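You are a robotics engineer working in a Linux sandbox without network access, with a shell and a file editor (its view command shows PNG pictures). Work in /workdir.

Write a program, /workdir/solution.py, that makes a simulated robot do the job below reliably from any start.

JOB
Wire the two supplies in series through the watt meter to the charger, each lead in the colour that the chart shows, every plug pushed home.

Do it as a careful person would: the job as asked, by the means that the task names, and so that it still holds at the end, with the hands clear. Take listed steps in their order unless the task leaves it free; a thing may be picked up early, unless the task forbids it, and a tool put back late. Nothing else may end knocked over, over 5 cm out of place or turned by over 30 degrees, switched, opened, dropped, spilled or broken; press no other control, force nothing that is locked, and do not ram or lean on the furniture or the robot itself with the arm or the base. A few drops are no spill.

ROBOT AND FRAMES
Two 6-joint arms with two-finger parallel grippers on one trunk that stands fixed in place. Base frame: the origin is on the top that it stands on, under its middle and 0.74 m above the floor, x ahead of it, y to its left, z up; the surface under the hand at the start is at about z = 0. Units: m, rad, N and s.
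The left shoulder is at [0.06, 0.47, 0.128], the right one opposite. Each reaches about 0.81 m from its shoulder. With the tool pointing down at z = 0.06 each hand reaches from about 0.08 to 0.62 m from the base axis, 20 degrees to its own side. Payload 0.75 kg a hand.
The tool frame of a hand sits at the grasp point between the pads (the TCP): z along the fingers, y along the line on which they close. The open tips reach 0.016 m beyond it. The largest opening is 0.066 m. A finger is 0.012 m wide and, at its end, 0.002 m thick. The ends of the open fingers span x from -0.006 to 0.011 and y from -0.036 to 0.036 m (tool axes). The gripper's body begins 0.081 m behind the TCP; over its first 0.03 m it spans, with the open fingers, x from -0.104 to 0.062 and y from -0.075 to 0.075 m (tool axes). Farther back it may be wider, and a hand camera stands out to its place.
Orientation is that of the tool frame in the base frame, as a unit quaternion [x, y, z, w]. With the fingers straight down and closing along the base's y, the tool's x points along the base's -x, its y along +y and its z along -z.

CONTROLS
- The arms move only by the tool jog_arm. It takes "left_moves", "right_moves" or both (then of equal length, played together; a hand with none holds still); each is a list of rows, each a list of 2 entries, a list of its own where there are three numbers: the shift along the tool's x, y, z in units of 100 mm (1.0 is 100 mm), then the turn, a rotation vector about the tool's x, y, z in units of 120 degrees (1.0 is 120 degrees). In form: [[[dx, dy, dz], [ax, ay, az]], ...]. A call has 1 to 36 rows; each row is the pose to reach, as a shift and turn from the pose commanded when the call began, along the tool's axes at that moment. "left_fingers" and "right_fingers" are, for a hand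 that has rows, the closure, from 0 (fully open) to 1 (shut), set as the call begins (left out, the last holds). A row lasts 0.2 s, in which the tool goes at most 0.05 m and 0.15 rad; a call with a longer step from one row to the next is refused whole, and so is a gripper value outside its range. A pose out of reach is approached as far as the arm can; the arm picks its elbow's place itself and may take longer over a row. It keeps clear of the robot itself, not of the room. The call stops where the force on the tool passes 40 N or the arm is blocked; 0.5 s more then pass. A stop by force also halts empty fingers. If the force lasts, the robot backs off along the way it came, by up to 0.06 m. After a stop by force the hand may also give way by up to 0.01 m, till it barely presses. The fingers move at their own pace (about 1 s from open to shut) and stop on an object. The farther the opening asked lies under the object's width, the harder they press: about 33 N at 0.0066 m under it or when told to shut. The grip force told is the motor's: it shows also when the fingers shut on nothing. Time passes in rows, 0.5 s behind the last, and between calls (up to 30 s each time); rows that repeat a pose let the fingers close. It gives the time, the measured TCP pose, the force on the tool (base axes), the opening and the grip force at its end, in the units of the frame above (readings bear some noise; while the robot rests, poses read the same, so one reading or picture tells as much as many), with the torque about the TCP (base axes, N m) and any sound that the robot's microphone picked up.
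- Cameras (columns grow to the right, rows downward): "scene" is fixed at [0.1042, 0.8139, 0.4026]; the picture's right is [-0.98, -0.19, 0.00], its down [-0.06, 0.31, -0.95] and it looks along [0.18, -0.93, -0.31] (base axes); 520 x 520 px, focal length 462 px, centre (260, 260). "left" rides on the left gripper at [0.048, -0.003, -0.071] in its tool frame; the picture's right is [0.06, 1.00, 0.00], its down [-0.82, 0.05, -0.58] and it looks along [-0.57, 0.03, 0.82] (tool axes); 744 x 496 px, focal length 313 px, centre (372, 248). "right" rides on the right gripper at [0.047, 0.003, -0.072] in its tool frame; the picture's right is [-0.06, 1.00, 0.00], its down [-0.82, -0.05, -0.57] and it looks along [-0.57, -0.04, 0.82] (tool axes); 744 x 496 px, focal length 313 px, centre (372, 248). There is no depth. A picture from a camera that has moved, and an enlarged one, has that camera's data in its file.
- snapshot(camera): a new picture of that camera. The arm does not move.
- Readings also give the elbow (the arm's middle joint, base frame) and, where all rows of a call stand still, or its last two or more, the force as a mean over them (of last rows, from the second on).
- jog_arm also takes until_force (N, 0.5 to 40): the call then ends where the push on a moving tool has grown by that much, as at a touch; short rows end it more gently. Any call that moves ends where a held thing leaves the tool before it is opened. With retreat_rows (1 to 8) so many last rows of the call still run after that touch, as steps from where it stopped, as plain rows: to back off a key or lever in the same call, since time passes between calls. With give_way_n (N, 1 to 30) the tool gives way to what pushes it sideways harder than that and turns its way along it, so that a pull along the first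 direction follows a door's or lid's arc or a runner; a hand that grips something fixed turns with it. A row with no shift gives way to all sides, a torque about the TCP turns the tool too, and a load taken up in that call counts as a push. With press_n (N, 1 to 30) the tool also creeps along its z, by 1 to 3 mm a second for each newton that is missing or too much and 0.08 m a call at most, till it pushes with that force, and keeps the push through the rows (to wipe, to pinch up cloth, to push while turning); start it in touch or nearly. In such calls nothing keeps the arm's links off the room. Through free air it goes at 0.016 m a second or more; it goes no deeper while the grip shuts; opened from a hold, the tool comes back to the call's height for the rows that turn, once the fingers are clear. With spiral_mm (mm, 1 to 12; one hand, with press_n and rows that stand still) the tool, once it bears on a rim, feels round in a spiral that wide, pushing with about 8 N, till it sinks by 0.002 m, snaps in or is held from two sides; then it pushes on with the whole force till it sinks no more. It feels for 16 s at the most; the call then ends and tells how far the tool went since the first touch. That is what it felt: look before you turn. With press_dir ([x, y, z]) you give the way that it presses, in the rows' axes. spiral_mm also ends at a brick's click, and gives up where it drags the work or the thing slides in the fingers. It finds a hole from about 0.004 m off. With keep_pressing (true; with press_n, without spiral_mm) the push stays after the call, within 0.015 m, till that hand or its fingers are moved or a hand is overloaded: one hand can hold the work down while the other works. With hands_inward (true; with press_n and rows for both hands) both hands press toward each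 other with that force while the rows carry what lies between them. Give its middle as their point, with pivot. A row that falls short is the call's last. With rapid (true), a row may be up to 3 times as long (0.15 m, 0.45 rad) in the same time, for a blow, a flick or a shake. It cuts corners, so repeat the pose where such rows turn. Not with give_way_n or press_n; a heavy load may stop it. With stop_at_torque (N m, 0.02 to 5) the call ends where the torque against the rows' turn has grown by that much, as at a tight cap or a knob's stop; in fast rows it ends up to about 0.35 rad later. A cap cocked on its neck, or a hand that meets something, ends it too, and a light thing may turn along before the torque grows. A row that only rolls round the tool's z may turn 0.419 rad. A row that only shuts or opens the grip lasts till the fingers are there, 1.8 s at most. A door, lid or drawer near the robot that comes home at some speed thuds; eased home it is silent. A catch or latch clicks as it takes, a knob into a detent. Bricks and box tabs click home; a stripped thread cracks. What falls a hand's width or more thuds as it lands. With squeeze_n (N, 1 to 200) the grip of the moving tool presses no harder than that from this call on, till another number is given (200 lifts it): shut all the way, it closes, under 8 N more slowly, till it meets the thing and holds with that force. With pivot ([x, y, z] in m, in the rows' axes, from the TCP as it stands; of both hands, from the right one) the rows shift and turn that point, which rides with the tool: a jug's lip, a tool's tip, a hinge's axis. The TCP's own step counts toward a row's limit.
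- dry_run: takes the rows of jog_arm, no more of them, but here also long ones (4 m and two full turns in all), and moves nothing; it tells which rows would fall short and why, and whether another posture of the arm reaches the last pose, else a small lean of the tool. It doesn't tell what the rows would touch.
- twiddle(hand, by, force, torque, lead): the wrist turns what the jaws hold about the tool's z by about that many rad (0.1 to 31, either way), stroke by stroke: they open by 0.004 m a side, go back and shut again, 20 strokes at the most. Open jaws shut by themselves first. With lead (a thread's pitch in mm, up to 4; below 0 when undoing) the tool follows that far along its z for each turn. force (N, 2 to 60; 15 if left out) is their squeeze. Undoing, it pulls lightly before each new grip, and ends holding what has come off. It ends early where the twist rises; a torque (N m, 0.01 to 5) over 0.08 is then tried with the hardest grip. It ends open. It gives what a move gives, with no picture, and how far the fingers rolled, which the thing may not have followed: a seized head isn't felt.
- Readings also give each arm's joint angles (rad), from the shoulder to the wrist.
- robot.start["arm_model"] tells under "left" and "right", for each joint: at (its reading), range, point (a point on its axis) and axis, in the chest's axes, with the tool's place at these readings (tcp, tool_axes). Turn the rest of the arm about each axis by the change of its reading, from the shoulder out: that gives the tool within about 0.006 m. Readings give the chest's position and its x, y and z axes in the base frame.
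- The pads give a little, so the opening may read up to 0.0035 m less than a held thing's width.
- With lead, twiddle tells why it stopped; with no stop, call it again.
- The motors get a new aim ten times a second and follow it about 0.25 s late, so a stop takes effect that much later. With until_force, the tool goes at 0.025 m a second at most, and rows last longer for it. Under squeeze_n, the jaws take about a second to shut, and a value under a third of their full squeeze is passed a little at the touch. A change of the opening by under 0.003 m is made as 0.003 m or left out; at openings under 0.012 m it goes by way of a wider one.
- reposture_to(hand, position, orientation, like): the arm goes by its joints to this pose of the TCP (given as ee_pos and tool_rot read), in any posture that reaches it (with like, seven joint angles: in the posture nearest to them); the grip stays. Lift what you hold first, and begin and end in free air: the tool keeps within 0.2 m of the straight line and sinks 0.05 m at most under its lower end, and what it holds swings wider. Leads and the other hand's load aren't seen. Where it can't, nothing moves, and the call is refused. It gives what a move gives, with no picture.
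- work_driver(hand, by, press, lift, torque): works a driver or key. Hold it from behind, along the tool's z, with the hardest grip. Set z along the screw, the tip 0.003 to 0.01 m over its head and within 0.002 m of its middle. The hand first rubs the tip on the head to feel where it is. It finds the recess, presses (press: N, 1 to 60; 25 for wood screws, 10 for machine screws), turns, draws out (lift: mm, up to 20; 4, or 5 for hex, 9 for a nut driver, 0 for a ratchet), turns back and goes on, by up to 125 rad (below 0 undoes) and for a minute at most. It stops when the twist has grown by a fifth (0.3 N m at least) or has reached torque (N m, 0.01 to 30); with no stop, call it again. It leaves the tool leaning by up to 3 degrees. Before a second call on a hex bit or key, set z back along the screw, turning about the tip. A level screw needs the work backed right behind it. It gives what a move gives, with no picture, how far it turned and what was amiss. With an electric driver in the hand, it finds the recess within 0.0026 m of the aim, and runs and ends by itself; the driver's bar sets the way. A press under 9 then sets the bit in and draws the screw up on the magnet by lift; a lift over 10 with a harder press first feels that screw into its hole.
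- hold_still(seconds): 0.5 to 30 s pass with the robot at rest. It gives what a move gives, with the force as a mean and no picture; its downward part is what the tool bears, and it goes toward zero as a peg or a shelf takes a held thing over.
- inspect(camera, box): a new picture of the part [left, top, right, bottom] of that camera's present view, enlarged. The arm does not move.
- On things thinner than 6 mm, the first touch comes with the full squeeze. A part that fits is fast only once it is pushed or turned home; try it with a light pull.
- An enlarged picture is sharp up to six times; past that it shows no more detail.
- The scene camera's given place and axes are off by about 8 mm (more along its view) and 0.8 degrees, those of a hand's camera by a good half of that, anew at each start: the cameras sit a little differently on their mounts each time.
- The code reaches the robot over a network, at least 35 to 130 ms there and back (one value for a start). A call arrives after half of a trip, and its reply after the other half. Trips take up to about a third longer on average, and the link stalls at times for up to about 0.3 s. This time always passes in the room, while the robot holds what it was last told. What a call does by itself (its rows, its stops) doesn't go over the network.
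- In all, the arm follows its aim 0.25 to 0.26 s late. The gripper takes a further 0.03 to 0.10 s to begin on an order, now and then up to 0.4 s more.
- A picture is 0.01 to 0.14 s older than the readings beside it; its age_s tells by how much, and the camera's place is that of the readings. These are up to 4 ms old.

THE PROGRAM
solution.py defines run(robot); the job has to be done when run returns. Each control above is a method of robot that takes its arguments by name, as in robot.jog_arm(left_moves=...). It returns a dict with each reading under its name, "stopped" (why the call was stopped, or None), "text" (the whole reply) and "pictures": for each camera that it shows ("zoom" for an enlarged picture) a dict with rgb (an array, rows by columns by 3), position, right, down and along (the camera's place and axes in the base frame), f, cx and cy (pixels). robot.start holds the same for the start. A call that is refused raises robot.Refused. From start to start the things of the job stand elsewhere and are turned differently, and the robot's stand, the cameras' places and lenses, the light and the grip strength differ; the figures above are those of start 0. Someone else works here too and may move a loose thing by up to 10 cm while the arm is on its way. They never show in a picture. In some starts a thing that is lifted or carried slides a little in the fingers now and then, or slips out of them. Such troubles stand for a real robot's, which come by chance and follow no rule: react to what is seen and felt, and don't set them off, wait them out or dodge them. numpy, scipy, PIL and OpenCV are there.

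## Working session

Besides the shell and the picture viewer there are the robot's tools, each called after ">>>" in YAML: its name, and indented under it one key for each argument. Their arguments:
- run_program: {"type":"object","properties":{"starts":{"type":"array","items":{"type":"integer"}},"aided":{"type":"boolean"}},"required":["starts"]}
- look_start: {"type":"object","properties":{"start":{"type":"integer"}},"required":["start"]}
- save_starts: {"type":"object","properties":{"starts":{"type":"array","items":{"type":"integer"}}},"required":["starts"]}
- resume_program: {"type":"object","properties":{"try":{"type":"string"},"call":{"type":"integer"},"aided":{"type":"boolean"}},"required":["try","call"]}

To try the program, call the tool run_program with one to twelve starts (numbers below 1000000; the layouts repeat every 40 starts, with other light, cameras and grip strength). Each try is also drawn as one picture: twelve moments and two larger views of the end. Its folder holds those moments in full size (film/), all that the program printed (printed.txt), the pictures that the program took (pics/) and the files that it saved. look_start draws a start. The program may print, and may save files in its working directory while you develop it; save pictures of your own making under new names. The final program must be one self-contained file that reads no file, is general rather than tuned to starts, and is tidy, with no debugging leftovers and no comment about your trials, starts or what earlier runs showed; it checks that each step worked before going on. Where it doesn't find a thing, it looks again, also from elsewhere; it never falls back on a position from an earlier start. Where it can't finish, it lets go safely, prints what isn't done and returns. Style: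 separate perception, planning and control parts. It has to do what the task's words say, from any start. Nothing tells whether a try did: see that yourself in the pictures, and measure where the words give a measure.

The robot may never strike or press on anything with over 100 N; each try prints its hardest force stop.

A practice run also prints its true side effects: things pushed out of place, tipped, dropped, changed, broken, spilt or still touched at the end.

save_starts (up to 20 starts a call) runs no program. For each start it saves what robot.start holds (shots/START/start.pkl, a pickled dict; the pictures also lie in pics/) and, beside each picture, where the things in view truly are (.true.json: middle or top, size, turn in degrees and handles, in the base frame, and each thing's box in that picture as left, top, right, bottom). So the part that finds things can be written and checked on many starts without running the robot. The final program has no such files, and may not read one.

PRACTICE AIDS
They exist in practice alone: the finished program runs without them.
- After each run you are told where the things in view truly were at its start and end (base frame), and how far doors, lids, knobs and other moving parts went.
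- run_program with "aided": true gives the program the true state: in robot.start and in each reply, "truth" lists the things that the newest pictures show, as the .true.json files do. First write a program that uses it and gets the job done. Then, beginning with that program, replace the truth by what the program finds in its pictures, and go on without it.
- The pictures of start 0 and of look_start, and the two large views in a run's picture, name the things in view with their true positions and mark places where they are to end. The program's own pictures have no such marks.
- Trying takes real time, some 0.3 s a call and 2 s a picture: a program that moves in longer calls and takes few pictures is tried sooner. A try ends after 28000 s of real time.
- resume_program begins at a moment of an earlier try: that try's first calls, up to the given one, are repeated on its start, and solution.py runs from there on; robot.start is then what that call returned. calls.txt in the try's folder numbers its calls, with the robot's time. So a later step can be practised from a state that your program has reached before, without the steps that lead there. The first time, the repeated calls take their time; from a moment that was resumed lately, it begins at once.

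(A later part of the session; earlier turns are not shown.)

```bash
cd /workdir && cat src/a_head.py src/a_kinematics.py src/b_view.py src/c_panel.py
```

```text
"""Wire two supplies in series through a watt meter to a charger with five banana leads.

The file has four parts: the known shapes of the things, perception, planning and control.
Lengths are in metres and angles in radians. The rig's frame has its origin on the bench under
the middle of the front panel, x into the panel, y to the left and z up. A plug's frame has its
origin where the pin leaves the body, x along the pin and z up.
"""
import itertools
from dataclasses import dataclass, field

import cv2
import numpy as np
from scipy import ndimage
from scipy.spatial.transform import Rotation

# ======================================================================================
# Known shapes
# ======================================================================================

MM = 0.001
DEG = np.pi / 180

# Socket name: (place along the panel, brightness of the panel between disc and white rim).
SOCKETS = {
    "supply 1 -": (0.2625, 0.7), "supply 1 +": (0.2225, 0.7),
    "supply 2 -": (0.1675, 0.7), "supply 2 +": (0.1275, 0.7),
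    "meter in -": (0.0638, 0.2), "meter in +": (0.0238, 0.2),
    "meter out -": (-0.0280, 0.2), "meter out +": (-0.0680, 0.2),
    "charger -": (-0.1520, 0.03), "charger +": (-0.1920, 0.03),
}
# The chart's links: the two sockets of each, the left one first, and its lead's colour.
LINKS = {
    ("supply 1 -", "meter in -"): "black", ("supply 1 +", "supply 2 -"): "yellow",
    ("supply 2 +", "meter in +"): "red", ("meter out -", "charger -"): "black",
    ("meter out +", "charger +"): "red",
}
SOCKET_HEIGHT = 0.042
RIM_RADIUS, RIM_WIDTH = 9.2 * MM, 0.9 * MM
RIG_HALF_WIDTH, BOX_HALF_WIDTH, RIG_DEPTH, RIG_HEIGHT = 0.2975, 0.2855, 0.175, 0.086
# Bare places on the front edge of the boxes' tops: (place along the panel, height).
RIG_TOPS = [(0.147, 0.077)] + [(y, 0.081) for y in (0.06, 0.03, 0.0, -0.03, -0.06)] + [(-0.16, 0.084), (-0.22, 0.084)]

BODY_LENGTH, BODY_HALF, BODY_ROUND = 30 * MM, 6.45 * MM, 3.0 * MM
PIN_LENGTH, PIN_RADIUS, PIN_ROUND = 16.9 * MM, 1.92 * MM, 0.8 * MM
BOOT_LENGTH, BOOT_RADII = 8.2 * MM, (4.5 * MM, 2.9 * MM)
CABLE_RADIUS, CABLE_LENGTH = 2.1 * MM, 0.29
TRACED_LENGTH = 0.295

SIDES = ("left", "right")
JOINTS = [0, 1, 3, 4, 5, 6]  # The six joints that turn, among the seven that are read.
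FULL_OPENING = 0.066
FINGERTIP = np.array([0.0095, 0.0, 0.016])  # The shut fingers' corner nearest the camera, in the tool's frame.


def socket_point(name):
    """Middle of a socket's mouth in the rig's frame."""
    return np.array([0.0, SOCKETS[name][0], SOCKET_HEIGHT])


SOCKET_POINTS = np.array([socket_point(name) for name in SOCKETS])


# ======================================================================================
# Geometry
# ======================================================================================

def rotation(vector):
    return Rotation.from_rotvec(vector).as_matrix()


def rotation_vector(matrix):
    return Rotation.from_matrix(matrix).as_rotvec()


def unit(vectors):
    vectors = np.asarray(vectors, float)
    return vectors / np.maximum(np.linalg.norm(vectors, axis=-1, keepdims=True), 1e-12)


def wrap(angle):
    return (angle + np.pi) % (2 * np.pi) - np.pi


class Pose:
    """A rigid placement. `pose(points)` maps points from its frame to the parent's."""

    def __init__(self, p=(0, 0, 0), R=None):
        self.p = np.array(p, float)
        self.R = np.eye(3) if R is None else np.array(R, float)

    @staticmethod
    def flat(x, y, yaw, z=0.0):
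        return Pose([x, y, z], rotation([0, 0, yaw]))

    def __call__(self, points):
        return np.asarray(points, float) @ self.R.T + self.p

    def __matmul__(self, other):
        return Pose(self(other.p), self.R @ other.R)

    @property
    def inverse(self):
        return Pose(-self.R.T @ self.p, self.R.T)

    @property
    def yaw(self):
        return float(np.arctan2(self.R[1, 0], self.R[0, 0]))

    def moved(self, twist):
        """Shifted by twist[:3] and turned about its own origin by twist[3:], in parent axes."""
        return Pose(self.p + twist[:3], rotation(twist[3:]) @ self.R)

    def shifted(self, shift):
        return Pose(self.p + shift, self.R)

    def twist_from(self, other):
        return np.r_[self.p - other.p, rotation_vector(self.R @ other.R.T)]


def hand_axes(yaw, pitch, roll=0.0):
    """A tool that points down, tipped forward by `pitch` and sideways by `roll`, facing `yaw`."""
    return Rotation.from_euler("ZXY", [yaw, roll, np.pi - pitch]).as_matrix()


class Chain:
    """Kinematics of one arm, from the model that the robot tells."""

    def __init__(self, model, chest):
        self.home = np.array(model["at"])[JOINTS]
        self.limits = np.array(model["range"])[JOINTS]
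        self.points = chest(np.array(model["point"])[JOINTS])
        self.axes = unit(np.array(model["axis"])[JOINTS]) @ chest.R.T
        self.tool = chest @ Pose(model["tcp"], Rotation.from_matrix(np.array(model["tool_axes"]).T).as_matrix())

    def links(self, angles):
        """The tool's pose, and each joint's place and axis."""
        carried, points, axes = Pose(), [], []
        for point, axis, turn in zip(self.points, self.axes, Rotation.from_rotvec(
                self.axes * (angles - self.home)[:, None]).as_matrix()):
            points.append(carried(point))
            axes.append(carried.R @ axis)
            carried = carried @ Pose(point - turn @ point, turn)
        return carried @ self.tool, np.array(points), np.array(axes)

    def forward(self, angles):
        return self.links(angles)[0]

    def jacobian(self, angles, at):
        """Twist of a frame at the point `at`, riding on the tool, for each joint's turn."""
        _, points, axes = self.links(angles)
        return np.vstack([np.cross(axes, at - points).T, axes.T])

    def inverse(self, pose, near):
        """Joint angles for a pose, reached smoothly from `near`. None if there are none."""
        angles = np.array(near, float)
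        for _ in range(40):
            tool, points, axes = self.links(angles)
            miss = pose.twist_from(tool)
            if np.abs(miss).max() < 1e-6:
                return angles
            jacobian = np.vstack([np.cross(axes, tool.p - points).T, axes.T])
            step = np.linalg.solve(jacobian.T @ jacobian + 1e-6 * np.eye(6), jacobian.T @ miss)
            angles += step * min(1.0, 0.35 / np.abs(step).max())
        return None

    def allows(self, angles, margin=0.05):
        """Whether these angles are clear of the joints' ends and of a stretched elbow."""
        return bool(angles is not None and angles[2] > 0.3
                    and np.all((angles > self.limits[:, 0] + margin) & (angles < self.limits[:, 1] - margin)))

# ======================================================================================
# Perception: pictures
# ======================================================================================

class View:
    """One picture with its lens, and its camera's pose as the arm reads it.

    A hand adds its joint angles, its opening, the camera's mount and the camera's true pose.
    """

    def __init__(self, picture):
        self.rgb = np.ascontiguousarray(picture["rgb"][..., :3], np.float32)
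        self.f = float(picture["f"])
        self.centre = np.array([picture["cx"], picture["cy"]], float) - 0.5
        axes = np.column_stack([picture["right"], picture["down"], picture["along"]])
        self.read = Pose(picture["position"], Rotation.from_matrix(axes).as_matrix())

    def project(self, points):
        """Pixels of points given in the camera's frame; those behind it fall far outside."""
        depth = points[..., 2:]
        return np.where(depth > 0.01, points[..., :2] / np.maximum(depth, 0.01) * self.f + self.centre, -1e4)

    def rays(self, pixels):
        flat = (pixels - self.centre) / self.f
        return np.concatenate([flat, np.ones_like(flat[..., :1])], -1)

    def shows(self, pixels, margin=1):
        size = np.array(self.rgb.shape[1::-1])
        return np.all((pixels >= margin) & (pixels <= size - 1 - margin), -1)

    def sample(self, pixels):
        """Colours at a two-dimensional array of pixels."""
        return cv2.remap(self.rgb, pixels.astype(np.float32), None, cv2.INTER_LINEAR,
                         borderMode=cv2.BORDER_REPLICATE)


def numeric_jacobian(residuals, pose):
    """Residuals at a pose and their derivatives by its twist."""
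    base = residuals(pose)
    return base, np.column_stack([(residuals(pose.moved(step)) - base) / 1e-5 for step in np.eye(6) * 1e-5])


def robust_pose_fit(residuals, pose, prior, prior_weight, rounds=6):
    """Fit a pose to residuals given in standard deviations, some of which are outliers.

    Returns the pose, the information that the residuals alone hold, and their weights.
    """
    for step in range(rounds):
        values, jacobian = numeric_jacobian(residuals, pose)
        scale = 1.5 * 2.0 ** max(0, rounds - 4 - step)
        weights = 1 / (1 + (values / scale) ** 2) ** 2
        information = jacobian.T @ (jacobian * weights[:, None])
        gradient = jacobian.T @ (values * weights) + prior_weight @ pose.twist_from(prior)
        pose = pose.moved(-np.linalg.solve(information + prior_weight, gradient))
    return pose, information, weights


def parabola_peaks(scores):
    """Place and height of each row's highest value, between samples."""
    best = np.clip(scores.argmax(1), 1, scores.shape[1] - 2)
    low, mid, high = (scores[np.arange(len(scores)), best + k] for k in (-1, 0, 1))
    shift = np.clip((high - low) / np.maximum(2 * (2 * mid - low - high), 1e-9), -1, 1)
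    return best + shift, np.where((mid >= low) & (mid >= high), mid, 0.0)


# ======================================================================================
# Perception: the sockets on the front panel
# ======================================================================================

PANEL_STEP = 0.4 * MM


def panel_picture(view, camera, ys, zs):
    """The panel's plane seen square on, for a camera pose in the rig's frame."""
    y, z = np.meshgrid(ys, zs)
    pixels = view.project(camera.inverse(np.stack([np.zeros_like(y), y, z], -1)))
    return view.sample(pixels), view.shows(pixels)


def rim_scores(image, seen, pixel_size):
    """For each place in a panel picture, how much of a socket's rim lies round it (0 to 1)."""
    blur = max(0.3 * MM, 0.4 * pixel_size) / PANEL_STEP
    level = cv2.GaussianBlur(np.log(image[..., 1] + 12), (0, 0), blur)
    slopes = np.stack(np.gradient(level)[::-1])
    slopes *= seen / (np.linalg.norm(slopes, axis=0) + 0.03)
    y, x = np.mgrid[-30:31, -30:31] * PANEL_STEP
    radius = np.hypot(x, y) + 1e-9
    best = np.zeros(level.shape)
    for scale in (0.93, 1.0, 1.07):
        ring = np.exp(-0.5 * ((radius - (RIM_RADIUS - 0.7 * MM) * scale) / (0.3 * MM)) ** 2)
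        ring /= ring.sum()
        score = sum(cv2.filter2D(slope, -1, (ring * along / radius).astype(np.float32))
                    for slope, along in zip(slopes, (x, y)))
        best = np.maximum(best, score)
    return best


def find_discs(view, camera, ys, zs):
    """The places on the panel most like sockets, as rows of (y, z, score, redness, blueness)."""
    image, seen = panel_picture(view, camera, ys, zs)
    scores = rim_scores(image, seen, np.linalg.norm(camera.p[[0, 2]] - [0, SOCKET_HEIGHT]) / view.f)
    peaks = np.argwhere((scores == ndimage.maximum_filter(scores, 25)) & (scores > 0.35))
    shade = np.log(image + 12)
    turn = np.linspace(0, 2 * np.pi, 24, endpoint=False)
    discs = []
    for row, column in sorted(peaks, key=lambda peak: -scores[tuple(peak)])[:20]:
        disc, panel = (
            np.array([ndimage.map_coordinates(shade[..., k], [row + r * np.sin(turn), column + r * np.cos(turn)],
                                              order=0, mode="nearest") for k in range(3)])
            for r in (6.8 * MM / PANEL_STEP, 12 * MM / PANEL_STEP))
        discs.append([ys[column], zs[row], scores[row, column], np.percentile(disc[0] - disc[1], 65),
                      np.percentile(panel[2] - panel[0], 65)])
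    return np.array(discs).reshape(-1, 5)


def panel_hits(view, camera, pixels):
    """Where the rays through these pixels meet the panel's plane, as (y, z)."""
    rays = view.rays(pixels) @ camera.R.T
    return camera.p[1:] - rays[..., 1:] * camera.p[0] / np.maximum(rays[..., :1], 1e-3)


def hit_slopes(view, camera, pixels):
    """How those places change with the camera's twist."""
    return numeric_jacobian(lambda pose: panel_hits(view, pose, pixels).ravel(), camera)[1].reshape(-1, 2, 6)


def match_discs(discs, slopes, covariance):
    """Name the discs by their colours and by how little the camera's pose has to change for it.

    Returns the likeliest list of (socket, disc) index pairs.
    """
    misses = SOCKET_POINTS[:, None, 1:] - discs[:, :2]
    red = np.array([name.endswith("+") for name in SOCKETS])[:, None]
    blue = np.array([name.startswith("meter") for name in SOCKETS])[:, None]
    fits = np.where(red, discs[:, 3] > 0.35, discs[:, 3] < 0.55) & np.where(blue, discs[:, 4] > 0.3, discs[:, 4] < 0.6)
    worth = np.where(fits, 25 * (discs[:, 2] - 0.3), -np.inf)

    def gains(twist, spread):
        noise = np.linalg.inv(slopes @ spread @ slopes.transpose(0, 2, 1) + np.eye(2) * (1.2 * MM) ** 2)
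        left = misses - slopes @ twist
        return worth - 0.5 * np.einsum("sdi,dij,sdj->sd", left, noise, left), left, noise

    best = (0.0, [])
    for pair in np.argwhere(gains(np.zeros(6), covariance)[0] > 0):
        twist, spread, total, pairs = np.zeros(6), covariance, 0.0, []
        free = np.ones_like(fits)
        gain, left, noise = gains(twist, spread)
        while free[tuple(pair)] and gain[tuple(pair)] > 0:
            socket, disc = pair
            total += gain[socket, disc]
            pairs.append((socket, disc))
            free[socket], free[:, disc] = False, False
            share = spread @ slopes[disc].T @ noise[disc]
            twist, spread = twist + share @ left[socket, disc], spread - share @ slopes[disc] @ spread
            gain, left, noise = gains(twist, spread)
            pair = np.unravel_index(np.where(free, gain, -np.inf).argmax(), free.shape)
        best = max(best, (total, pairs))
    return best[1]


def rim_pixels(view, camera, name, span):
    """Pixels on the middle of a socket's white rim, looked for within `span` of its place."""
    centre = socket_point(name)
    turn = np.linspace(0, 2 * np.pi, 48, endpoint=False)
    spokes = np.column_stack([np.zeros_like(turn), np.cos(turn), np.sin(turn)])
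    pixel_size = np.linalg.norm(camera.p - centre) / view.f
    step, half = 0.1 * MM, int((1.0 * MM + 2 * pixel_size) / (0.1 * MM))
    radii = RIM_RADIUS + np.arange(-half - int(span / step), half + int(span / step) + 1) * step
    pixels = view.project(camera.inverse(centre + spokes[:, None] * radii[:, None]))
    profiles = np.lib.stride_tricks.sliding_window_view(view.sample(pixels)[..., 1], 2 * half + 1, axis=1)
    profiles = profiles - profiles.mean(2, keepdims=True)
    across = np.arange(-half, half + 1) * step
    shape = np.clip((across + RIM_WIDTH / 2) / step + 0.5, 0, 1)
    shape -= np.clip((across - RIM_WIDTH / 2) / step + 0.5, 0, 1) * (1 - SOCKETS[name][1])
    shape = ndimage.gaussian_filter1d(shape, max(0.8 * pixel_size, 0.12 * MM) / step, mode="nearest")
    likeness = profiles @ unit(shape - shape.mean()) / np.sqrt((profiles ** 2).sum(2) + 4.0 * len(shape))
    place, height = parabola_peaks(likeness)
    good = (height > 0.75) & view.shows(pixels).all(1)
    radius = radii[half] + place[good] * step
    return view.project(camera.inverse(centre + spokes[good] * radius[:, None]))


@dataclass
class PanelFix:
    """A camera's pose in the rig's frame, measured on the sockets' rims."""
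    camera: Pose
    information: np.ndarray
    support: dict


def fit_rims(view, camera, prior, prior_weight):
    """Refine a camera pose on all the rims that it shows."""
    fix = None
    for span in (2.0 * MM, 0.9 * MM, 0.6 * MM):
        rims = {name: rim_pixels(view, camera, name, span) for name in SOCKETS
                if view.shows(view.project(camera.inverse(socket_point(name))), -20)}
        rims = {name: pixels for name, pixels in rims.items() if len(pixels) >= 12}
        if not rims:
            return None
        owner = np.concatenate([[name] * len(pixels) for name, pixels in rims.items()])
        pixels = np.vstack(list(rims.values()))
        centres = np.array([socket_point(name) for name in owner])
        sigma = np.hypot(0.6 * np.linalg.norm(centres - camera.p, axis=1) / view.f, 0.08 * MM)

        def residuals(pose):
            return (np.linalg.norm(panel_hits(view, pose, pixels) - centres[:, 1:], axis=1) - RIM_RADIUS) / sigma

        camera, information, weights = robust_pose_fit(residuals, camera, prior, prior_weight)
        fix = PanelFix(camera, information, {name: weights[owner == name].sum() / 48 for name in rims})
    return fix if max(fix.support.values()) > 0.3 else None


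def locate_panel(view, prior, covariance):
    """Measure a camera's pose in the rig's frame, starting from a rough one. None if unseen."""
    ys = np.arange(-0.4, 0.5, PANEL_STEP)
    row = view.project(prior.inverse(np.column_stack([np.zeros_like(ys), ys, np.full_like(ys, SOCKET_HEIGHT)])))
    shown = view.shows(row, -0.1 * view.f)
    if shown.sum() < 50 or prior.p[0] > -0.03:
        return None
    slope = hit_slopes(view, prior, row[shown][[np.abs(ys[shown] - prior.p[1]).argmin()]])[0]
    wide, high = 3 * np.sqrt(np.diag(slope @ covariance @ slope.T)) + 0.015
    shown &= (ys < SOCKET_POINTS[0, 1] + wide) & (ys > SOCKET_POINTS[-1, 1] - wide)
    if shown.sum() < 50:
        return None
    discs = find_discs(view, prior, ys[shown], np.arange(-1, 1, PANEL_STEP / min(high, 0.06)) * min(high, 0.06) + SOCKET_HEIGHT)
    if not len(discs):
        return None
    pixels = view.project(prior.inverse(np.insert(discs[:, :2], 0, 0.0, axis=1)))
    pairs = match_discs(discs, hit_slopes(view, prior, pixels), covariance)
    if not pairs:
        return None
    sockets, matched = np.transpose(pairs)
    weight = np.linalg.inv(covariance)
    camera, _, _ = robust_pose_fit(
        lambda pose: (panel_hits(view, pose, pixels[matched]) - SOCKET_POINTS[sockets, 1:]).ravel() / (0.7 * MM),
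        prior, prior, weight, rounds=8)
    return fit_rims(view, camera, prior, weight)
```

```bash
cd /workdir && cat src/d_plug.py src/e_fingers.py src/f_calibration.py
```

```text
# ======================================================================================
# Perception: one plug's exact pose, from its outline
# ======================================================================================

def plug_parts():
    """Points on the surfaces of a plug's three convex parts: body, pin and boot."""
    angles = np.linspace(0, np.pi / 2, 6)
    octant = np.array([[np.cos(a) * np.cos(b), np.cos(a) * np.sin(b), np.sin(a)] for a in angles for b in angles])
    core = np.array([BODY_LENGTH / 2, BODY_HALF, BODY_HALF]) - BODY_ROUND
    body = np.vstack([(core + octant * BODY_ROUND) * signs for signs in itertools.product((-1, 1), repeat=3)])
    turn = np.linspace(0, 2 * np.pi, 24, endpoint=False)

    def lathe(profile):
        return np.vstack([np.column_stack([np.full(24, x), r * np.cos(turn), r * np.sin(turn)]) for x, r in profile])

    nose = [(PIN_LENGTH - PIN_ROUND * (1 - np.sin(a)), PIN_RADIUS - PIN_ROUND * (1 - np.cos(a))) for a in angles]
    return {"body": body - [BODY_LENGTH / 2, 0, 0], "pin": lathe([(0, PIN_RADIUS)] + nose),
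            "boot": lathe([(-BODY_LENGTH, BOOT_RADII[0]), (-BODY_LENGTH - BOOT_LENGTH, BOOT_RADII[1])])}


PLUG_PARTS = plug_parts()
PIN_TIP = np.array([PIN_LENGTH, 0, 0])


def plug_outline(view, plug, spacing=0.7 * MM):
    """Points on a plug's outline as the camera sees it, their outward normals, and which are pin."""
    hulls = {}
    for part, points in PLUG_PARTS.items():
        pixels = view.project(plug(points)).astype(np.float32)
        order = cv2.convexHull(pixels, returnPoints=False)[:, 0]
        hulls[part] = (points[order], pixels[order])
    margin = 0.5 * MM * view.f / plug.p[2]
    points, normals, on_pin = [], [], []
    for part, (corners, pixels) in hulls.items():
        corners, pixels = np.vstack([corners, corners[:1]]), np.vstack([pixels, pixels[:1]])
        way = np.r_[0, np.cumsum(np.linalg.norm(np.diff(pixels, axis=0), axis=1))]
        stops = np.arange(0, way[-1], spacing * view.f / plug.p[2] * (0.6 if part == "pin" else 1))
        sides = np.diff(pixels, axis=0)[np.searchsorted(way, stops, "right") - 1]
        spots = np.column_stack([np.interp(stops, way, corners[:, k]) for k in range(3)])
        others = [hull for other, (_, hull) in hulls.items() if other != part]
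        free = np.array([all(cv2.pointPolygonTest(hull, (float(u), float(v)), True) < -margin for hull in others)
                         for u, v in view.project(plug(spots))], bool)
        free &= spots[:, 0] > -BODY_LENGTH - BOOT_LENGTH + 1 * MM
        points.append(spots[free])
        normals.append(unit(sides[free] @ [[0, -1], [1, 0]]))
        on_pin.append(np.full(free.sum(), part == "pin"))
    return np.vstack(points), np.vstack(normals), np.concatenate(on_pin)


def tint(rgb, colour):
    """How strongly colours lean to a lead's colour or to the pins' brass, as a log ratio."""
    red, green, blue = np.moveaxis(np.log(np.maximum(rgb, 0) + 10), -1, 0)
    if colour == "red":
        return red - green - 0.5 * np.abs(green - blue)
    if colour == "yellow":
        return np.minimum(red, green + 0.2) - blue
    if colour == "brass":
        return red - blue
    return 5.0 - np.maximum(np.maximum(red, green), blue) - np.abs(red - blue)


def outline_edges(view, plug, colour, span):
    """Look across the model's outline for the real one.

    Returns the model's points and normals, the pixels found, which were found, and which are pin.
    """
    points, normals, on_pin = plug_outline(view, plug)
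    pixels = view.project(plug(points))
    scale = view.f / plug.p[2]
    step, side = 0.5, int(max(4, 0.9 * MM * scale))
    reach = int(max(span * scale, 2) / step)
    offsets = np.arange(-reach - side, reach + side + 1) * step
    lines = view.sample(pixels[:, None] + normals[:, None] * offsets[:, None])
    slope = np.linalg.norm(ndimage.gaussian_filter1d(lines, 1.6, axis=1, order=1), axis=2)[:, side:-side]
    smooth = ndimage.uniform_filter1d(lines, 3, axis=1)
    tints = np.where(on_pin[:, None], tint(smooth, "brass"), tint(smooth, colour))
    inside, outside = tints[:, :-2 * side], tints[:, 2 * side:]
    gate = np.clip((inside - outside - 0.12) / 0.25, 0, 1) * np.clip((inside - np.where(on_pin, 0, 0.3)[:, None]) / 0.2, 0, 1)
    nearness = 1 - 0.3 * np.linspace(-1, 1, slope.shape[1]) ** 2
    crest = (slope == ndimage.maximum_filter1d(slope, 5, axis=1))
    choice = (crest * gate * np.sqrt(slope) * nearness)[:, 1:-1].argmax(1) + 1
    rows = np.arange(len(points))
    place, height = parabola_peaks(slope[rows[:, None], choice[:, None] + [-1, 0, 1]])
    found = (height > 0.8) & (gate[rows, choice] > 0.3) & view.shows(pixels, 4)
    return points, normals, pixels + normals * ((choice + place - 1 - reach) * step)[:, None], found, on_pin


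@dataclass
class PlugFix:
    """A plug's pose in the camera's frame, and the shares of its outline that were seen there."""
    pose: Pose
    body: float
    front: float
    pin: float

    @property
    def score(self):
        return self.body + 0.5 * self.front + 0.5 * self.pin


def fit_plug(view, colour, guess, prior, covariance, spans=(3, 2, 1, 0.6, 0.5)):
    """Fit a plug's model to a picture. Poses are in the camera's frame. None if it isn't there."""
    plug, weight = guess, np.linalg.inv(covariance)
    for span in spans:
        if plug.p[2] < 0.05 or not view.shows(view.project(plug.p), -30):
            return None
        points, normals, targets, found, on_pin = outline_edges(view, plug, colour, span * MM)
        if found.sum() < 15:
            return None
        sigma = np.hypot(0.5, max(0.08, 0.3 * (span - 0.5)) * MM * view.f / plug.p[2])

        def residuals(pose):
            return ((view.project(pose(points[found])) - targets[found]) * normals[found]).sum(1) / sigma

        plug, _, weights = robust_pose_fit(residuals, plug, prior, weight, rounds=4)
    agreed = np.zeros(len(points))
    agreed[found] = weights > 0.3
    front = ~on_pin & (points[:, 0] > -BODY_ROUND)
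    return PlugFix(plug, *(agreed[part].sum() / max(part.sum(), 1) for part in (~on_pin, front, on_pin)))


def plug_covariance(plug, shifts, turns):
    """Uncertainty of a plug's pose, given along and about its own axes."""
    axes = np.kron(np.eye(2), plug.R)
    return axes @ np.diag(np.r_[shifts, turns]) ** 2 @ axes.T



# ======================================================================================
# Perception: the hand's own fingers
# ======================================================================================

def fingertip_pixel(brightness, expected, outward):
    """The corner of a dark finger's outline that sticks out farthest along `outward`."""
    half = 55
    corner = np.round(expected).astype(int) - half
    window = cv2.GaussianBlur(brightness[corner[1]:corner[1] + 2 * half, corner[0]:corner[0] + 2 * half], (0, 0), 0.8)
    window = cv2.resize(window, None, fx=4, fy=4, interpolation=cv2.INTER_CUBIC)
    root = np.round((half - outward * half * 0.9) * 4).astype(int)
    finger, behind = np.percentile(window, [8, 75])
    labels, _ = ndimage.label(ndimage.binary_opening(window < 0.55 * finger + 0.45 * behind, iterations=5))
    near_root = labels[max(root[1] - 90, 0):root[1] + 90, max(root[0] - 90, 0):root[0] + 90]
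    if behind < finger + 25 or not near_root.any():
        return None
    pixels = np.argwhere(labels == np.bincount(near_root[near_root > 0]).argmax())[:, ::-1]
    pixel = (pixels[(pixels @ outward).argmax()] + 0.5) / 4 - 0.5
    return corner + pixel + 0.7 * outward if np.abs(pixel - half).max() < half - 3 else None


def measure_mount(views, mount):
    """The camera's true pose in the tool's frame, from pictures with the fingers wide open.

    The fingers are what stays dark in all of them. None if their tips don't stand out.
    """
    view = views[0]
    brightness = np.max([other.rgb.max(2) for other in views], 0)
    corners = FINGERTIP + np.array([[0, -1, 0], [0, 1, 0]]) * FULL_OPENING / 2
    expected = view.project(mount.inverse(corners))
    inward = unit(expected.mean(0) - expected)
    ahead = unit(expected.mean(0) - view.project(mount.inverse(FINGERTIP - [0.01, 0, 0])))
    pixels = [fingertip_pixel(brightness, pixel, unit(way + 1.3 * ahead)) for pixel, way in zip(expected, inward)]
    if any(pixel is None for pixel in pixels):
        return None
    weight = np.diag(1 / np.r_[[6 * MM] * 3, [0.5 * DEG] * 3] ** 2)
    measured, _, agreed = robust_pose_fit(
        lambda pose: (view.project(pose.inverse(corners)) - pixels).ravel() / 0.7, mount, mount, weight, rounds=12)
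    return measured if agreed.min() > 0.3 and np.linalg.norm(measured.p - mount.p) < 0.022 else None


def past_fingers(view, points):
    """Which points, given in the camera's frame, are surely not hidden by the fingers."""
    eye, rays = view.mount.p, points @ view.mount.R.T
    depth = np.maximum(rays[..., 2], 1e-6)
    across = eye[0] + rays[..., 0] * (FINGERTIP[2] - eye[2]) / depth
    share = np.minimum((FINGERTIP[0] + 0.008 - eye[0]) / np.minimum(rays[..., 0], -1e-6), (FINGERTIP[2] - eye[2]) / depth)
    deepest = np.minimum((-0.012 - eye[0]) / np.minimum(rays[..., 0], -1e-6), (FINGERTIP[2] - eye[2]) / depth)
    sideways = np.maximum(*(np.abs(eye[1] + rays[..., 1] * part) for part in (share, deepest)))
    return (across > FINGERTIP[0] + 1.2 * MM) | (sideways < view.opening / 2 - 1 * MM)


# ======================================================================================
# Perception: where the hands and the rig truly are
# ======================================================================================

JOINT_OFFSETS = np.array([0.8, 0.6, 0.7, 1.8, 1.5, 2.4]) * DEG


class Calibration:
    """A Kalman filter, fed by pictures of the sockets.

    For each arm it holds six joint offsets and a small twist of the tool; then the rig's x, y, yaw.
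    """

    def __init__(self, chains):
        self.chains = chains
        self.slots = {side: slice(12 * k, 12 * k + 12) for k, side in enumerate(chains)}
        spread = np.r_[np.tile(np.r_[JOINT_OFFSETS, [1 * MM] * 3, [0.6 * DEG] * 3], len(chains)), 0, 0, 0]
        self.state, self.covariance = np.zeros(len(spread)), np.diag(spread ** 2)

    @property
    def rig(self):
        return Pose.flat(*self.state[-3:])

    def suppose_rig(self, place, spread):
        """Forget what is known of the rig's (x, y, yaw) and start from this guess."""
        self.state[-3:] = place
        self.covariance[-3:], self.covariance[:, -3:] = 0, 0
        self.loosen_rig(spread)

    def loosen_rig(self, spread):
        self.covariance[-3:, -3:] += np.diag(spread) ** 2

    def tool(self, side, angles, state=None):
        """The true pose of a tool whose motors read these angles."""
        own = (self.state if state is None else state)[self.slots[side]]
        return self.chains[side].forward(angles + own[:6]) @ Pose(own[6:9], rotation(own[9:]))

    def angles(self, side, tool, near):
        """What the motors have to read for the tool to be truly at this pose. None if out of reach."""
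        own = self.state[self.slots[side]]
        angles = self.chains[side].inverse(tool @ Pose(own[6:9], rotation(own[9:])).inverse, near + own[:6])
        return None if angles is None else angles - own[:6]

    def forecast(self, view):
        """A view's camera in the rig's frame, and how its twist depends on the state."""
        def camera(state):
            return Pose.flat(*state[-3:]).inverse @ self.tool(view.side, view.angles, state) @ view.mount

        expected = camera(self.state)
        steps = np.eye(len(self.state)) * 1e-6
        return expected, np.column_stack([camera(self.state + step).twist_from(expected) / 1e-6 for step in steps])

    def locate(self, view):
        """Measure a view's camera against the sockets, without learning from it."""
        expected, slopes = self.forecast(view)
        slack = np.diag([2 * MM] * 3 + [0.5 * DEG] * 3) ** 2
        return locate_panel(view, expected, slopes @ self.covariance @ slopes.T + slack)

    def learn(self, view, fix):
        """Take in a measured camera pose. Its turn about the row of sockets is the least sure."""
        orbit = np.r_[np.cross([0, 1, 0], fix.camera.p - [0, 0, SOCKET_HEIGHT]), 0, 1, 0]
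        orbit *= 2.5 * DEG * np.linalg.norm(orbit[:3])
        noise = np.diag([0.8 * MM] * 3 + [0.2 * DEG] * 3) ** 2 + np.outer(orbit, orbit)
        weight = fix.information @ np.linalg.inv(np.eye(6) + noise @ fix.information)
        before = self.state.copy()
        for _ in range(3):
            expected, slopes = self.forecast(view)
            spread = self.covariance @ slopes.T
            gain = spread @ weight @ np.linalg.inv(np.eye(6) + slopes @ spread @ weight)
            self.state = before + gain @ (fix.camera.twist_from(expected) + slopes @ (self.state - before))
        self.covariance -= gain @ spread.T
        self.covariance = (self.covariance + self.covariance.T) / 2
```

```bash
cd /workdir && cat src/g_mat.py src/h_bench.py
```

```text
# ======================================================================================
# Perception: plugs and cables on the mat
# ======================================================================================

COLOURS = ("black", "red", "yellow")
# What the leads' colours look like, relative to the mat's.
RED_ON_MAT, YELLOW_ON_MAT = np.array([1.45, 0.33, 0.30]), np.array([1.55, 1.12, 0.32])
CABLE_STEP = 5 * MM
ROBOT_FEET = [((0.0, 0.0), 0.052), ((0.06, 0.47), 0.112), ((0.06, -0.47), 0.112)]


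def behind_rig(rig, eye, points):
    """Which points on the bench lie under the rig or are hidden by it."""
    eye, points = rig.inverse(eye), rig.inverse(points)
    hidden = np.zeros(points.shape[:-1], bool)
    for height, half_width in [(0.0, RIG_HALF_WIDTH), (0.016, RIG_HALF_WIDTH)] + [(z, BOX_HALF_WIDTH) for z in (0.03, 0.05, 0.075)]:
        crossing = points + (eye - points) * ((height - points[..., 2:]) / (eye[2] - points[..., 2:]))
        hidden |= (crossing[..., 0] > -0.004) & (np.abs(crossing[..., 1]) < half_width + 0.002)
    return hidden


def colour_shares(image, seen):
    """How much of each place black, red and yellow cover, with the mat as the reference."""
    coarse, known = image[::4, ::4], seen[::4, ::4]
    blueness = coarse[..., 2] / (coarse[..., 0] + 10)
    mat = np.median(coarse[known & (blueness >= np.percentile(blueness[known], 45))], 0)
    bare, red, yellow = np.moveaxis(image / mat @ np.linalg.inv([np.ones(3), RED_ON_MAT, YELLOW_ON_MAT]), -1, 0)
    total = np.maximum(bare + red + yellow, 0.05)
    level = np.where(seen, cv2.blur(total, (3, 3)), 0).astype(np.float32)
    light = np.clip(cv2.morphologyEx(level, cv2.MORPH_CLOSE, cv2.getStructuringElement(cv2.MORPH_ELLIPSE, (27, 27))), 0.62, 1.1)
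    vivid = (np.maximum(red, 0) + np.maximum(yellow, 0)) / total
    black = np.clip((0.8 - total / light) / 0.22, 0, 1) * np.clip(2.6 - 4 * vivid, 0, 1)
    shares = np.stack([black] + [(part - 0.04) / np.maximum(total, 0.6 * light) / 0.8 for part in (red, yellow)])
    return (np.clip(shares, 0, 1) * seen).astype(np.float32)


class MatMap:
    """The mat seen from above, a millimetre to a cell, put together from views of one place."""

    def __init__(self, views, rig, middle, half_size):
        self.origin = np.subtract(middle[:2], half_size)
        self.side, self.eye = views[0].side, views[0].camera.p
        x, y = np.meshgrid(*(np.arange(round(2 * half / MM)) * MM for half in half_size), indexing="ij")
        points = np.stack([x + self.origin[0], y + self.origin[1], np.full_like(x, BODY_HALF)], -1)
        clear = np.all([np.hypot(points[..., 0] - a, points[..., 1] - b) > r for (a, b), r in ROBOT_FEET], 0)
        self.shares, self.seen = np.zeros((3, *x.shape), np.float32), np.zeros(x.shape, bool)
        for view in views:
            local = view.camera.inverse(points)
            pixels = view.project(local)
            seen = clear & view.shows(pixels) & past_fingers(view, local) & ~behind_rig(rig, view.camera.p, points)
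            if seen[::4, ::4].sum() > 50:
                self.shares = np.maximum(self.shares, colour_shares(view.sample(pixels), seen))
                self.seen |= seen

    def sample(self, layer, points):
        """A layer's values at an array of (x, y) places; zero outside the map."""
        cells = ((np.reshape(points, (-1, points.shape[-2], 2)) - self.origin) / MM)[..., ::-1].astype(np.float32)
        return cv2.remap(layer.astype(np.float32, copy=False), cells, None, cv2.INTER_LINEAR).reshape(points.shape[:-1])

    def share(self, colour):
        return self.shares[COLOURS.index(colour)]

    def apparent(self, point):
        """Where a point above the mat appears in the map."""
        return (self.eye + (point - self.eye) * (self.eye[2] - BODY_HALF) / (self.eye[2] - point[2]))[:2]

    def lifted(self, places, heights):
        """The points at these heights that appear at these places of the map."""
        shares = (self.eye[2] - heights) / (self.eye[2] - BODY_HALF)
        return np.column_stack([self.eye[:2] + (places - self.eye[:2]) * shares[:, None], heights])

    def clutter(self, pose, points, but=None):
        """How much of these places of a frame cables and plugs cover, one colour left out if asked."""
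        places = pose.p[:2] + points @ pose.R[:2, :2].T
        shares = np.max([self.sample(self.share(colour), places) for colour in COLOURS if colour != but], 0)
        return np.clip(2 * shares - 0.8, 0, 1).mean()

    def bare_share(self, point):
        """How much of what is seen round a point is bare mat."""
        around = point[:2] + np.mgrid[-30:31:3, -30:31:3].reshape(2, -1).T * MM
        bare = self.sample(self.seen & (self.shares.sum(0) < 0.2), around)
        return bare.sum() / max(self.sample(self.seen, around).sum(), 1.0)


@dataclass(eq=False)
class Plug:
    """A plug and its pose in the base frame, how well it was seen, and in which map or socket.

    The maps differ by some millimetres, so its sightings in the others are kept as well.
    """
    colour: str
    pose: Pose
    score: float
    mat: MatMap = None
    socket: str = None
    sightings: dict = field(default_factory=dict)

    @property
    def middle(self):
        return self.pose([-BODY_LENGTH / 2, 0, 0])

    @property
    def tail(self):
        return self.pose([-BODY_LENGTH - BOOT_LENGTH - 2 * MM, 0, 0])


def patch(along, across):
    """Points (x, y) of a plug's frame, from lists in millimetres; both sides of its axis."""
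    return np.array([(x, side * y) for x in along for y in across for side in (-1, 1)]) * MM


PLUG_PATCHES = {
    "flanks": patch(np.linspace(-26, -4, 9), [4.3]), "spine": patch(np.linspace(-27, -3, 9), [1.5]),
    "left": np.abs(patch(np.linspace(-27, -3, 7), [9.5])) * [-1, 1], "right": np.abs(patch(np.linspace(-27, -3, 7), [9.5])) * [-1, -1],
    "shoulders": patch([4, 7], [5.0]), "hips": patch([-36, -39], [6.5]),
    "boot": patch([-32, -35], [1.5]), "cable": patch([-40, -43, -46], [0.3]),
    "pin": patch([5, 8, 11, 14], [0.3]), "beside pin": patch([7, 11, 15], [5.0]), "beyond": patch([22, 25, 28], [0.3]),
}


def plug_scores(mat, colour, places, yaws):
    """How much like a plug of this colour the map looks, at rows of places and yaws."""
    turns = np.stack([np.cos(yaws), np.sin(yaws), -np.sin(yaws), np.cos(yaws)], -1).reshape(-1, 2, 2)

    def mean(layer, name):
        return mat.sample(layer, places[:, None] + PLUG_PATCHES[name] @ turns).mean(1)

    own = {name: mean(mat.share(colour), name) for name in PLUG_PATCHES}
    body = 0.65 * own["flanks"] + 0.35 * own["spine"]
    edges = 0.2 * (own["left"] + own["right"]) + 0.25 * own["shoulders"] + 0.2 * own["hips"]
    brass = np.clip(3 * (mean(mat.share("yellow"), "pin") - mean(mat.share("yellow"), "beside pin")), 0, 1)
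    ends = 0.15 * own["boot"] + 0.1 * own["cable"] + 0.1 * brass - 0.1 * own["beyond"] - 0.1 * own["pin"]
    return body - edges + ends * body


def find_plugs(mat, colour):
    """Things of one colour that look like plugs, the best first."""
    filled = cv2.blur(mat.share(colour), (7, 7))
    cells = np.argwhere((filled[::2, ::2] > 0.6) & (cv2.blur(mat.share(colour), (41, 41))[::2, ::2] < 0.62))[:6000] * 2
    if not len(cells):
        return []
    yaws = np.arange(0, 360, 15) * DEG
    middles = mat.origin + cells * MM
    fronts = BODY_LENGTH / 2 * np.column_stack([np.cos(yaws), np.sin(yaws)])
    scores = np.array([plug_scores(mat, colour, middles + front, np.full(len(cells), yaw)) for yaw, front in zip(yaws, fronts)])
    best, turn = scores.max(0), scores.argmax(0)
    plugs = []
    while best.max() > 0.45 and len(plugs) < 10:
        guess = np.r_[middles[best.argmax()], yaws[turn[best.argmax()]]]
        for reach in (1.0, 0.5, 0.25):
            trials = guess + reach * np.array(list(itertools.product([-2 * MM, 0, 2 * MM], [-2 * MM, 0, 2 * MM], [-0.12, 0, 0.12])))
            fronts = BODY_LENGTH / 2 * np.column_stack([np.cos(trials[:, 2]), np.sin(trials[:, 2])])
            scores = plug_scores(mat, colour, trials[:, :2] + fronts, trials[:, 2])
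            guess, front = trials[scores.argmax()], fronts[scores.argmax()]
        plugs.append(Plug(colour, Pose.flat(*(guess[:2] + front), guess[2], BODY_HALF), float(scores.max()), mat))
        local = (middles - guess[:2]) @ plugs[-1].pose.R[:2, :2]
        best[(np.abs(local[:, 0]) < 0.026) & (np.abs(local[:, 1]) < 0.009)] = 0
        best[best.argmax()] *= np.linalg.norm(middles[best.argmax()] - guess[:2]) > 0.008
    return plugs


def trace_cable(mat, colour, start, heading, ends):
    """Follow a cable from `start` by a beam search.

    Each of the `ends` is (x, y, heading on arrival), or None for anywhere. Returns for each the cost
    of the best way there, which is about the centimetres of it that no cable is seen on, and that way.
    """
    step = CABLE_STEP
    layer = mat.share(colour)
    hidden = np.maximum(np.delete(mat.shares, COLOURS.index(colour), 0).max(0), ~mat.seen)
    bends = np.array([-0.6, -0.36, -0.2, -0.08, 0, 0.08, 0.2, 0.36, 0.6])
    ways = (start + np.array([-3, -1.5, 0, 1.5, 3])[:, None] * MM * [-np.sin(heading), np.cos(heading)])[:, None]
    headings, costs = np.full(len(ways), heading), np.zeros(len(ways))
    results = [(np.inf, None)] * len(ends)
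    for count in range(1, int(1.25 * CABLE_LENGTH / step)):
        turned = (headings[:, None] + bends).ravel()
        ahead = np.column_stack([np.cos(turned), np.sin(turned)])
        places = np.repeat(ways[:, -1], len(bends), 0) + step * ahead
        side = ahead[:, ::-1] * [-5.5 * MM, 5.5 * MM]
        probes = np.stack([places, places - step / 2 * ahead, places + side, places - side], 1)
        values = mat.sample(layer, probes)
        on_cable = np.clip(1.7 * values[:, :2].mean(1) - 0.8 * values[:, 2:].min(1), 0, 1)
        on_cable = np.maximum(on_cable, 0.55 * mat.sample(hidden, probes[:, :2]).mean(1))
        totals = (costs[:, None] + 2.5 * bends ** 2).ravel() + 0.5 * (1 - on_cable)
        order = np.argsort(totals)
        cells = np.column_stack([places[order] / (2.5 * MM), wrap(turned[order]) / 0.2]).round().astype(int)
        keep = order[np.sort(np.unique(cells @ [1_000_000, 100, 1], return_index=True)[1])[:900]]
        ways = np.concatenate([ways[keep // len(bends)], places[keep, None]], 1)
        headings, costs = turned[keep], totals[keep]
        length_cost = (max(abs(count * step - TRACED_LENGTH) - 0.015, 0) / 0.02) ** 2 * 0.5
        for index, end in enumerate(ends):
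            arrivals = costs + length_cost
            if end is not None:
                arrivals += ((ways[:, -1] - end[:2]) ** 2).sum(1) / (8 * MM) ** 2 + 2 * wrap(headings - end[2]) ** 2
            if arrivals.min() < results[index][0]:
                results[index] = (arrivals.min(), ways[arrivals.argmin()])
    return results


class Bench:
    """What lies where, from maps of the mat and from the record of the sockets that are filled.

    `leads` gives for each link the plugs of the lead that it has or is to get, the loose ones first.
    `phantoms` are plugs of earlier maps that a close look didn't find.
    """

    def __init__(self, maps, rig, links, filled, phantoms):
        self.maps, self.rig, self.phantoms = maps, rig, phantoms
        self.seated = {name: Plug(colour, rig @ Pose(socket_point(name)), 1.0, socket=name)
                       for link, colour in links.items() for name in link if name in filled}
        self.leads = {link: [self.seated[name] for name in link if name in filled] for link in links}
        self.loose, self.cables, self.sure = [], {}, True
        for colour in COLOURS:
            open_links = [link for link in links if links[link] == colour and not filled.issuperset(link)]
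            begun = {plug: link for link in open_links for plug in self.leads[link]}
            plugs = self.best_plugs(colour, 2 * len(open_links) - len(begun))
            self.loose += plugs
            self.sure &= len(plugs) + len(begun) == 2 * len(open_links) and all(plug.score > 0.7 for plug in plugs)
            fresh = [link for link in open_links if filled.isdisjoint(link)]
            leads = self.pair_up(list(begun) + plugs) if len(open_links) > 1 else [list(begun) + plugs]
            for lead in sorted(filter(None, leads), key=lambda lead: -np.mean([plug.middle[1] for plug in lead])):
                self.leads[begun[lead[0]] if lead[0].socket else fresh.pop(0)] = lead[::-1]

    def best_plugs(self, colour, count):
        """The likeliest loose plugs of a colour, each taken from the map that shows it best."""
        sightings = []
        for mat in self.maps if count else []:
            for plug in find_plugs(mat, colour):
                plug.score -= 0.6 * np.clip(1 - mat.bare_share(plug.middle) / 0.35, 0, 1)
                plug.score -= 0.3 * np.linalg.norm(plug.middle[:2] - mat.eye[:2])
                plug.score -= 0.2 * sum(other.colour == colour and np.linalg.norm(plug.middle - other.middle) < 0.012
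                                        for other in self.phantoms)
                if plug.score > 0.5 and not any(
                        other.colour == colour and np.linalg.norm(plug.middle[:2] - mat.apparent(other.middle)) < 0.018
                        for other in self.seated.values()):
                    sightings.append(plug)
        plugs = []
        for plug in sorted(sightings, key=lambda plug: -plug.score):
            distance, same = min(((np.linalg.norm(plug.middle - other.middle), other) for other in plugs
                                  if plug.mat not in other.sightings), key=lambda entry: entry[0], default=(1.0, None))
            if distance > 0.026:
                plugs.append(same := plug)
            same.sightings[plug.mat] = plug
        return plugs[:count]

    @staticmethod
    def traces(mat, plug, others):
        """The best ways in a map from a plug to each of the others, or to anywhere if there are none."""
        first, *ends = (one.sightings.get(mat, one) for one in [plug] + others)
        ends = [np.r_[mat.apparent(end.tail), end.pose.yaw] for end in ends] or [None]
        return trace_cable(mat, plug.colour, mat.apparent(first.tail), first.pose.yaw + np.pi, ends)

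    def cable_costs(self, plug, others):
        """For each of the others, how unlikely it is that one cable joins it to this plug."""
        costs = np.full(len(others), 12.0)
        for mat in self.maps:
            if mat.sample(mat.seen, mat.apparent(plug.tail)[None])[0] > 0.5:
                costs = np.minimum(costs, [cost for cost, _ in self.traces(mat, plug, others)])
        return costs + [10 * np.linalg.norm(other.tail - plug.tail) for other in others]

    def pair_up(self, plugs):
        """Sort the four plugs of one colour, or those of them that were found, into their two leads."""
        costs = {}
        for first, plug in enumerate(plugs[:-1]):
            for second, cost in enumerate(self.cable_costs(plug, plugs[first + 1:]), first + 1):
                costs[first, second] = cost + 100 * bool(plugs[second].socket)
        pairings = [((0, 1), (2, 3)), ((0, 2), (1, 3)), ((0, 3), (1, 2))]
        totals = [sum(costs.get(pair, 8.0) for pair in pairs) for pairs in pairings]
        note("pairings", plugs and plugs[0].colour, np.array(totals))
        self.sure &= sorted(totals)[1] > min(totals) + 3
        return [[plugs[index] for index in pair if index < len(plugs)] for pair in pairings[np.argmin(totals)]]

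    def cable(self, mat, plug):
        """Points on a plug's cable, from its tail on. Near a seated plug the cable is off the mat."""
        if (mat, plug) not in self.cables:
            mates = [other for lead in self.leads.values() if plug in lead for other in lead if other is not plug]
            way = self.traces(mat, plug, mates)[0][1]
            lengths = np.arange(len(way)) * CABLE_STEP
            from_socket = np.min([lengths[::order] + (0 if end.socket else 1) for end, order in zip([plug] + mates, (1, -1))], 0)
            self.cables[mat, plug] = mat.lifted(way, np.interp(from_socket, [0.02, 0.15], [SOCKET_HEIGHT, CABLE_RADIUS]))
        return self.cables[mat, plug]

    def anchored(self, plug):
        """Points on the seated plugs and on their cables, as seen with this plug, short of its own tail."""
        points = [np.zeros((0, 3))] + [other.pose(np.outer(np.linspace(0, -0.04, 9), [1, 0, 0])) for other in self.seated.values()]
        for lead in self.leads.values():
            if lead and lead[-1].socket and np.linalg.norm(lead[-1].middle - plug.middle) < CABLE_LENGTH:
                points.append(self.cable(plug.mat, lead[-1])[:-12 if plug in lead else None])
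        return np.vstack(points)

    def map_over(self, point):
        return min(self.maps, key=lambda mat: np.linalg.norm(mat.eye[:2] - point[:2]))


def cable_from_close(view, rig, colour, place):
    """A cable's exact place, looked for across its expected one. None if it isn't there."""
    mat = MatMap([view], rig, place.p, (0.06, 0.06))
    offsets = np.arange(-12, 13) * MM
    lines = place(np.stack(np.meshgrid(np.linspace(-0.01, 0.01, 5), offsets, [0.0]), -1)[:, :, 0])
    shares = ndimage.uniform_filter1d(mat.sample(mat.share(colour), lines[..., :2]).mean(1), 3) - 10 * np.abs(offsets)
    return place @ Pose([0, offsets[shares.argmax()], 0]) if shares.max() > 0.4 else None


def plug_from_close(view, rig, plug, reach):
    """A loose plug's exact pose from a picture taken near by. None if it isn't within `reach`."""
    guesses = [plug.pose]
    if reach > 6 * MM:
        for found in find_plugs(MatMap([view], rig, plug.middle, (0.06, 0.06)), plug.colour):
            if np.linalg.norm(found.middle - plug.middle) < reach:
                turned = abs(wrap(found.pose.yaw - plug.pose.yaw)) > np.pi / 2
                guesses += [found.pose] + [found.pose @ Pose.flat(-BODY_LENGTH, 0, np.pi)] * int(turned)
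    fixes = []
    for guess in guesses:
        guess = view.camera.inverse @ guess
        spread = plug_covariance(guess, [6 * MM, 6 * MM, 2.5 * MM], [12 * DEG, 6 * DEG, 12 * DEG])
        fixes.append(fit_plug(view, plug.colour, guess, guess, spread, spans=(4, 3, 2, 1, 0.6, 0.5)))
    note("close fits", [fix and np.round([fix.body, fix.front, fix.pin], 2).tolist() for fix in fixes])
    best = max(filter(None, fixes), key=lambda fix: fix.score, default=None)
    if best is None or best.score < 0.6:
        return None
    found = Plug(plug.colour, view.camera @ best.pose, best.score)
    return found if np.linalg.norm(found.middle - plug.middle) < reach + 5 * MM else None


def plug_in_hand(view, colour, held):
    """The pose of a held plug in the tool's frame, starting from where it last was. None if unseen."""
    best = None
    for slide, tilt in ((0, 0), (-5, 0), (5, 0), (0, -15), (0, 15), (-10, 0), (0, -30), (0, 30)):
        about = Pose([-BODY_LENGTH / 2, 0, 0])
        guess = view.mount.inverse @ held @ about @ Pose([slide * MM, 0, 0], rotation([0, tilt * DEG, 0])) @ about.inverse
        spread = plug_covariance(guess, [4 * MM, 1.5 * MM, 3 * MM], [3 * DEG, 8 * DEG, 2 * DEG])
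        fix = fit_plug(view, colour, guess, guess, spread)
        if fix and (best is None or fix.score > best.score + 0.03):
            best = fix
        if best and best.score > 1.3:
            break
    note("in hand", best and np.round([best.body, best.front, best.pin], 2).tolist())
    return view.mount @ best.pose if best and best.score > 0.5 else None


def plug_gap(view, camera, name, colour):
    """How far a plug in a socket stands off the panel. None if no such plug is seen there.

    `camera` is the view's pose in the rig's frame.
    """
    fixes = []
    for gap in (0, 5 * MM, 10 * MM):
        guess = camera.inverse @ Pose(socket_point(name) - [gap, 0, 0])
        spread = plug_covariance(guess, [4 * MM, 0.6 * MM, 0.3 * MM], [2 * DEG, 0.7 * DEG, 1.5 * DEG])
        fixes.append(fit_plug(view, colour, guess, guess, spread, spans=(3, 2, 1, 0.6)))
    best = max(filter(None, fixes), key=lambda fix: fix.body, default=None)
    note("gap", name, colour, best and (round(best.body, 2), round(-(camera @ best.pose).p[0] / MM, 1)))
    return -(camera @ best.pose).p[0] if best and best.body > 0.4 else None
```

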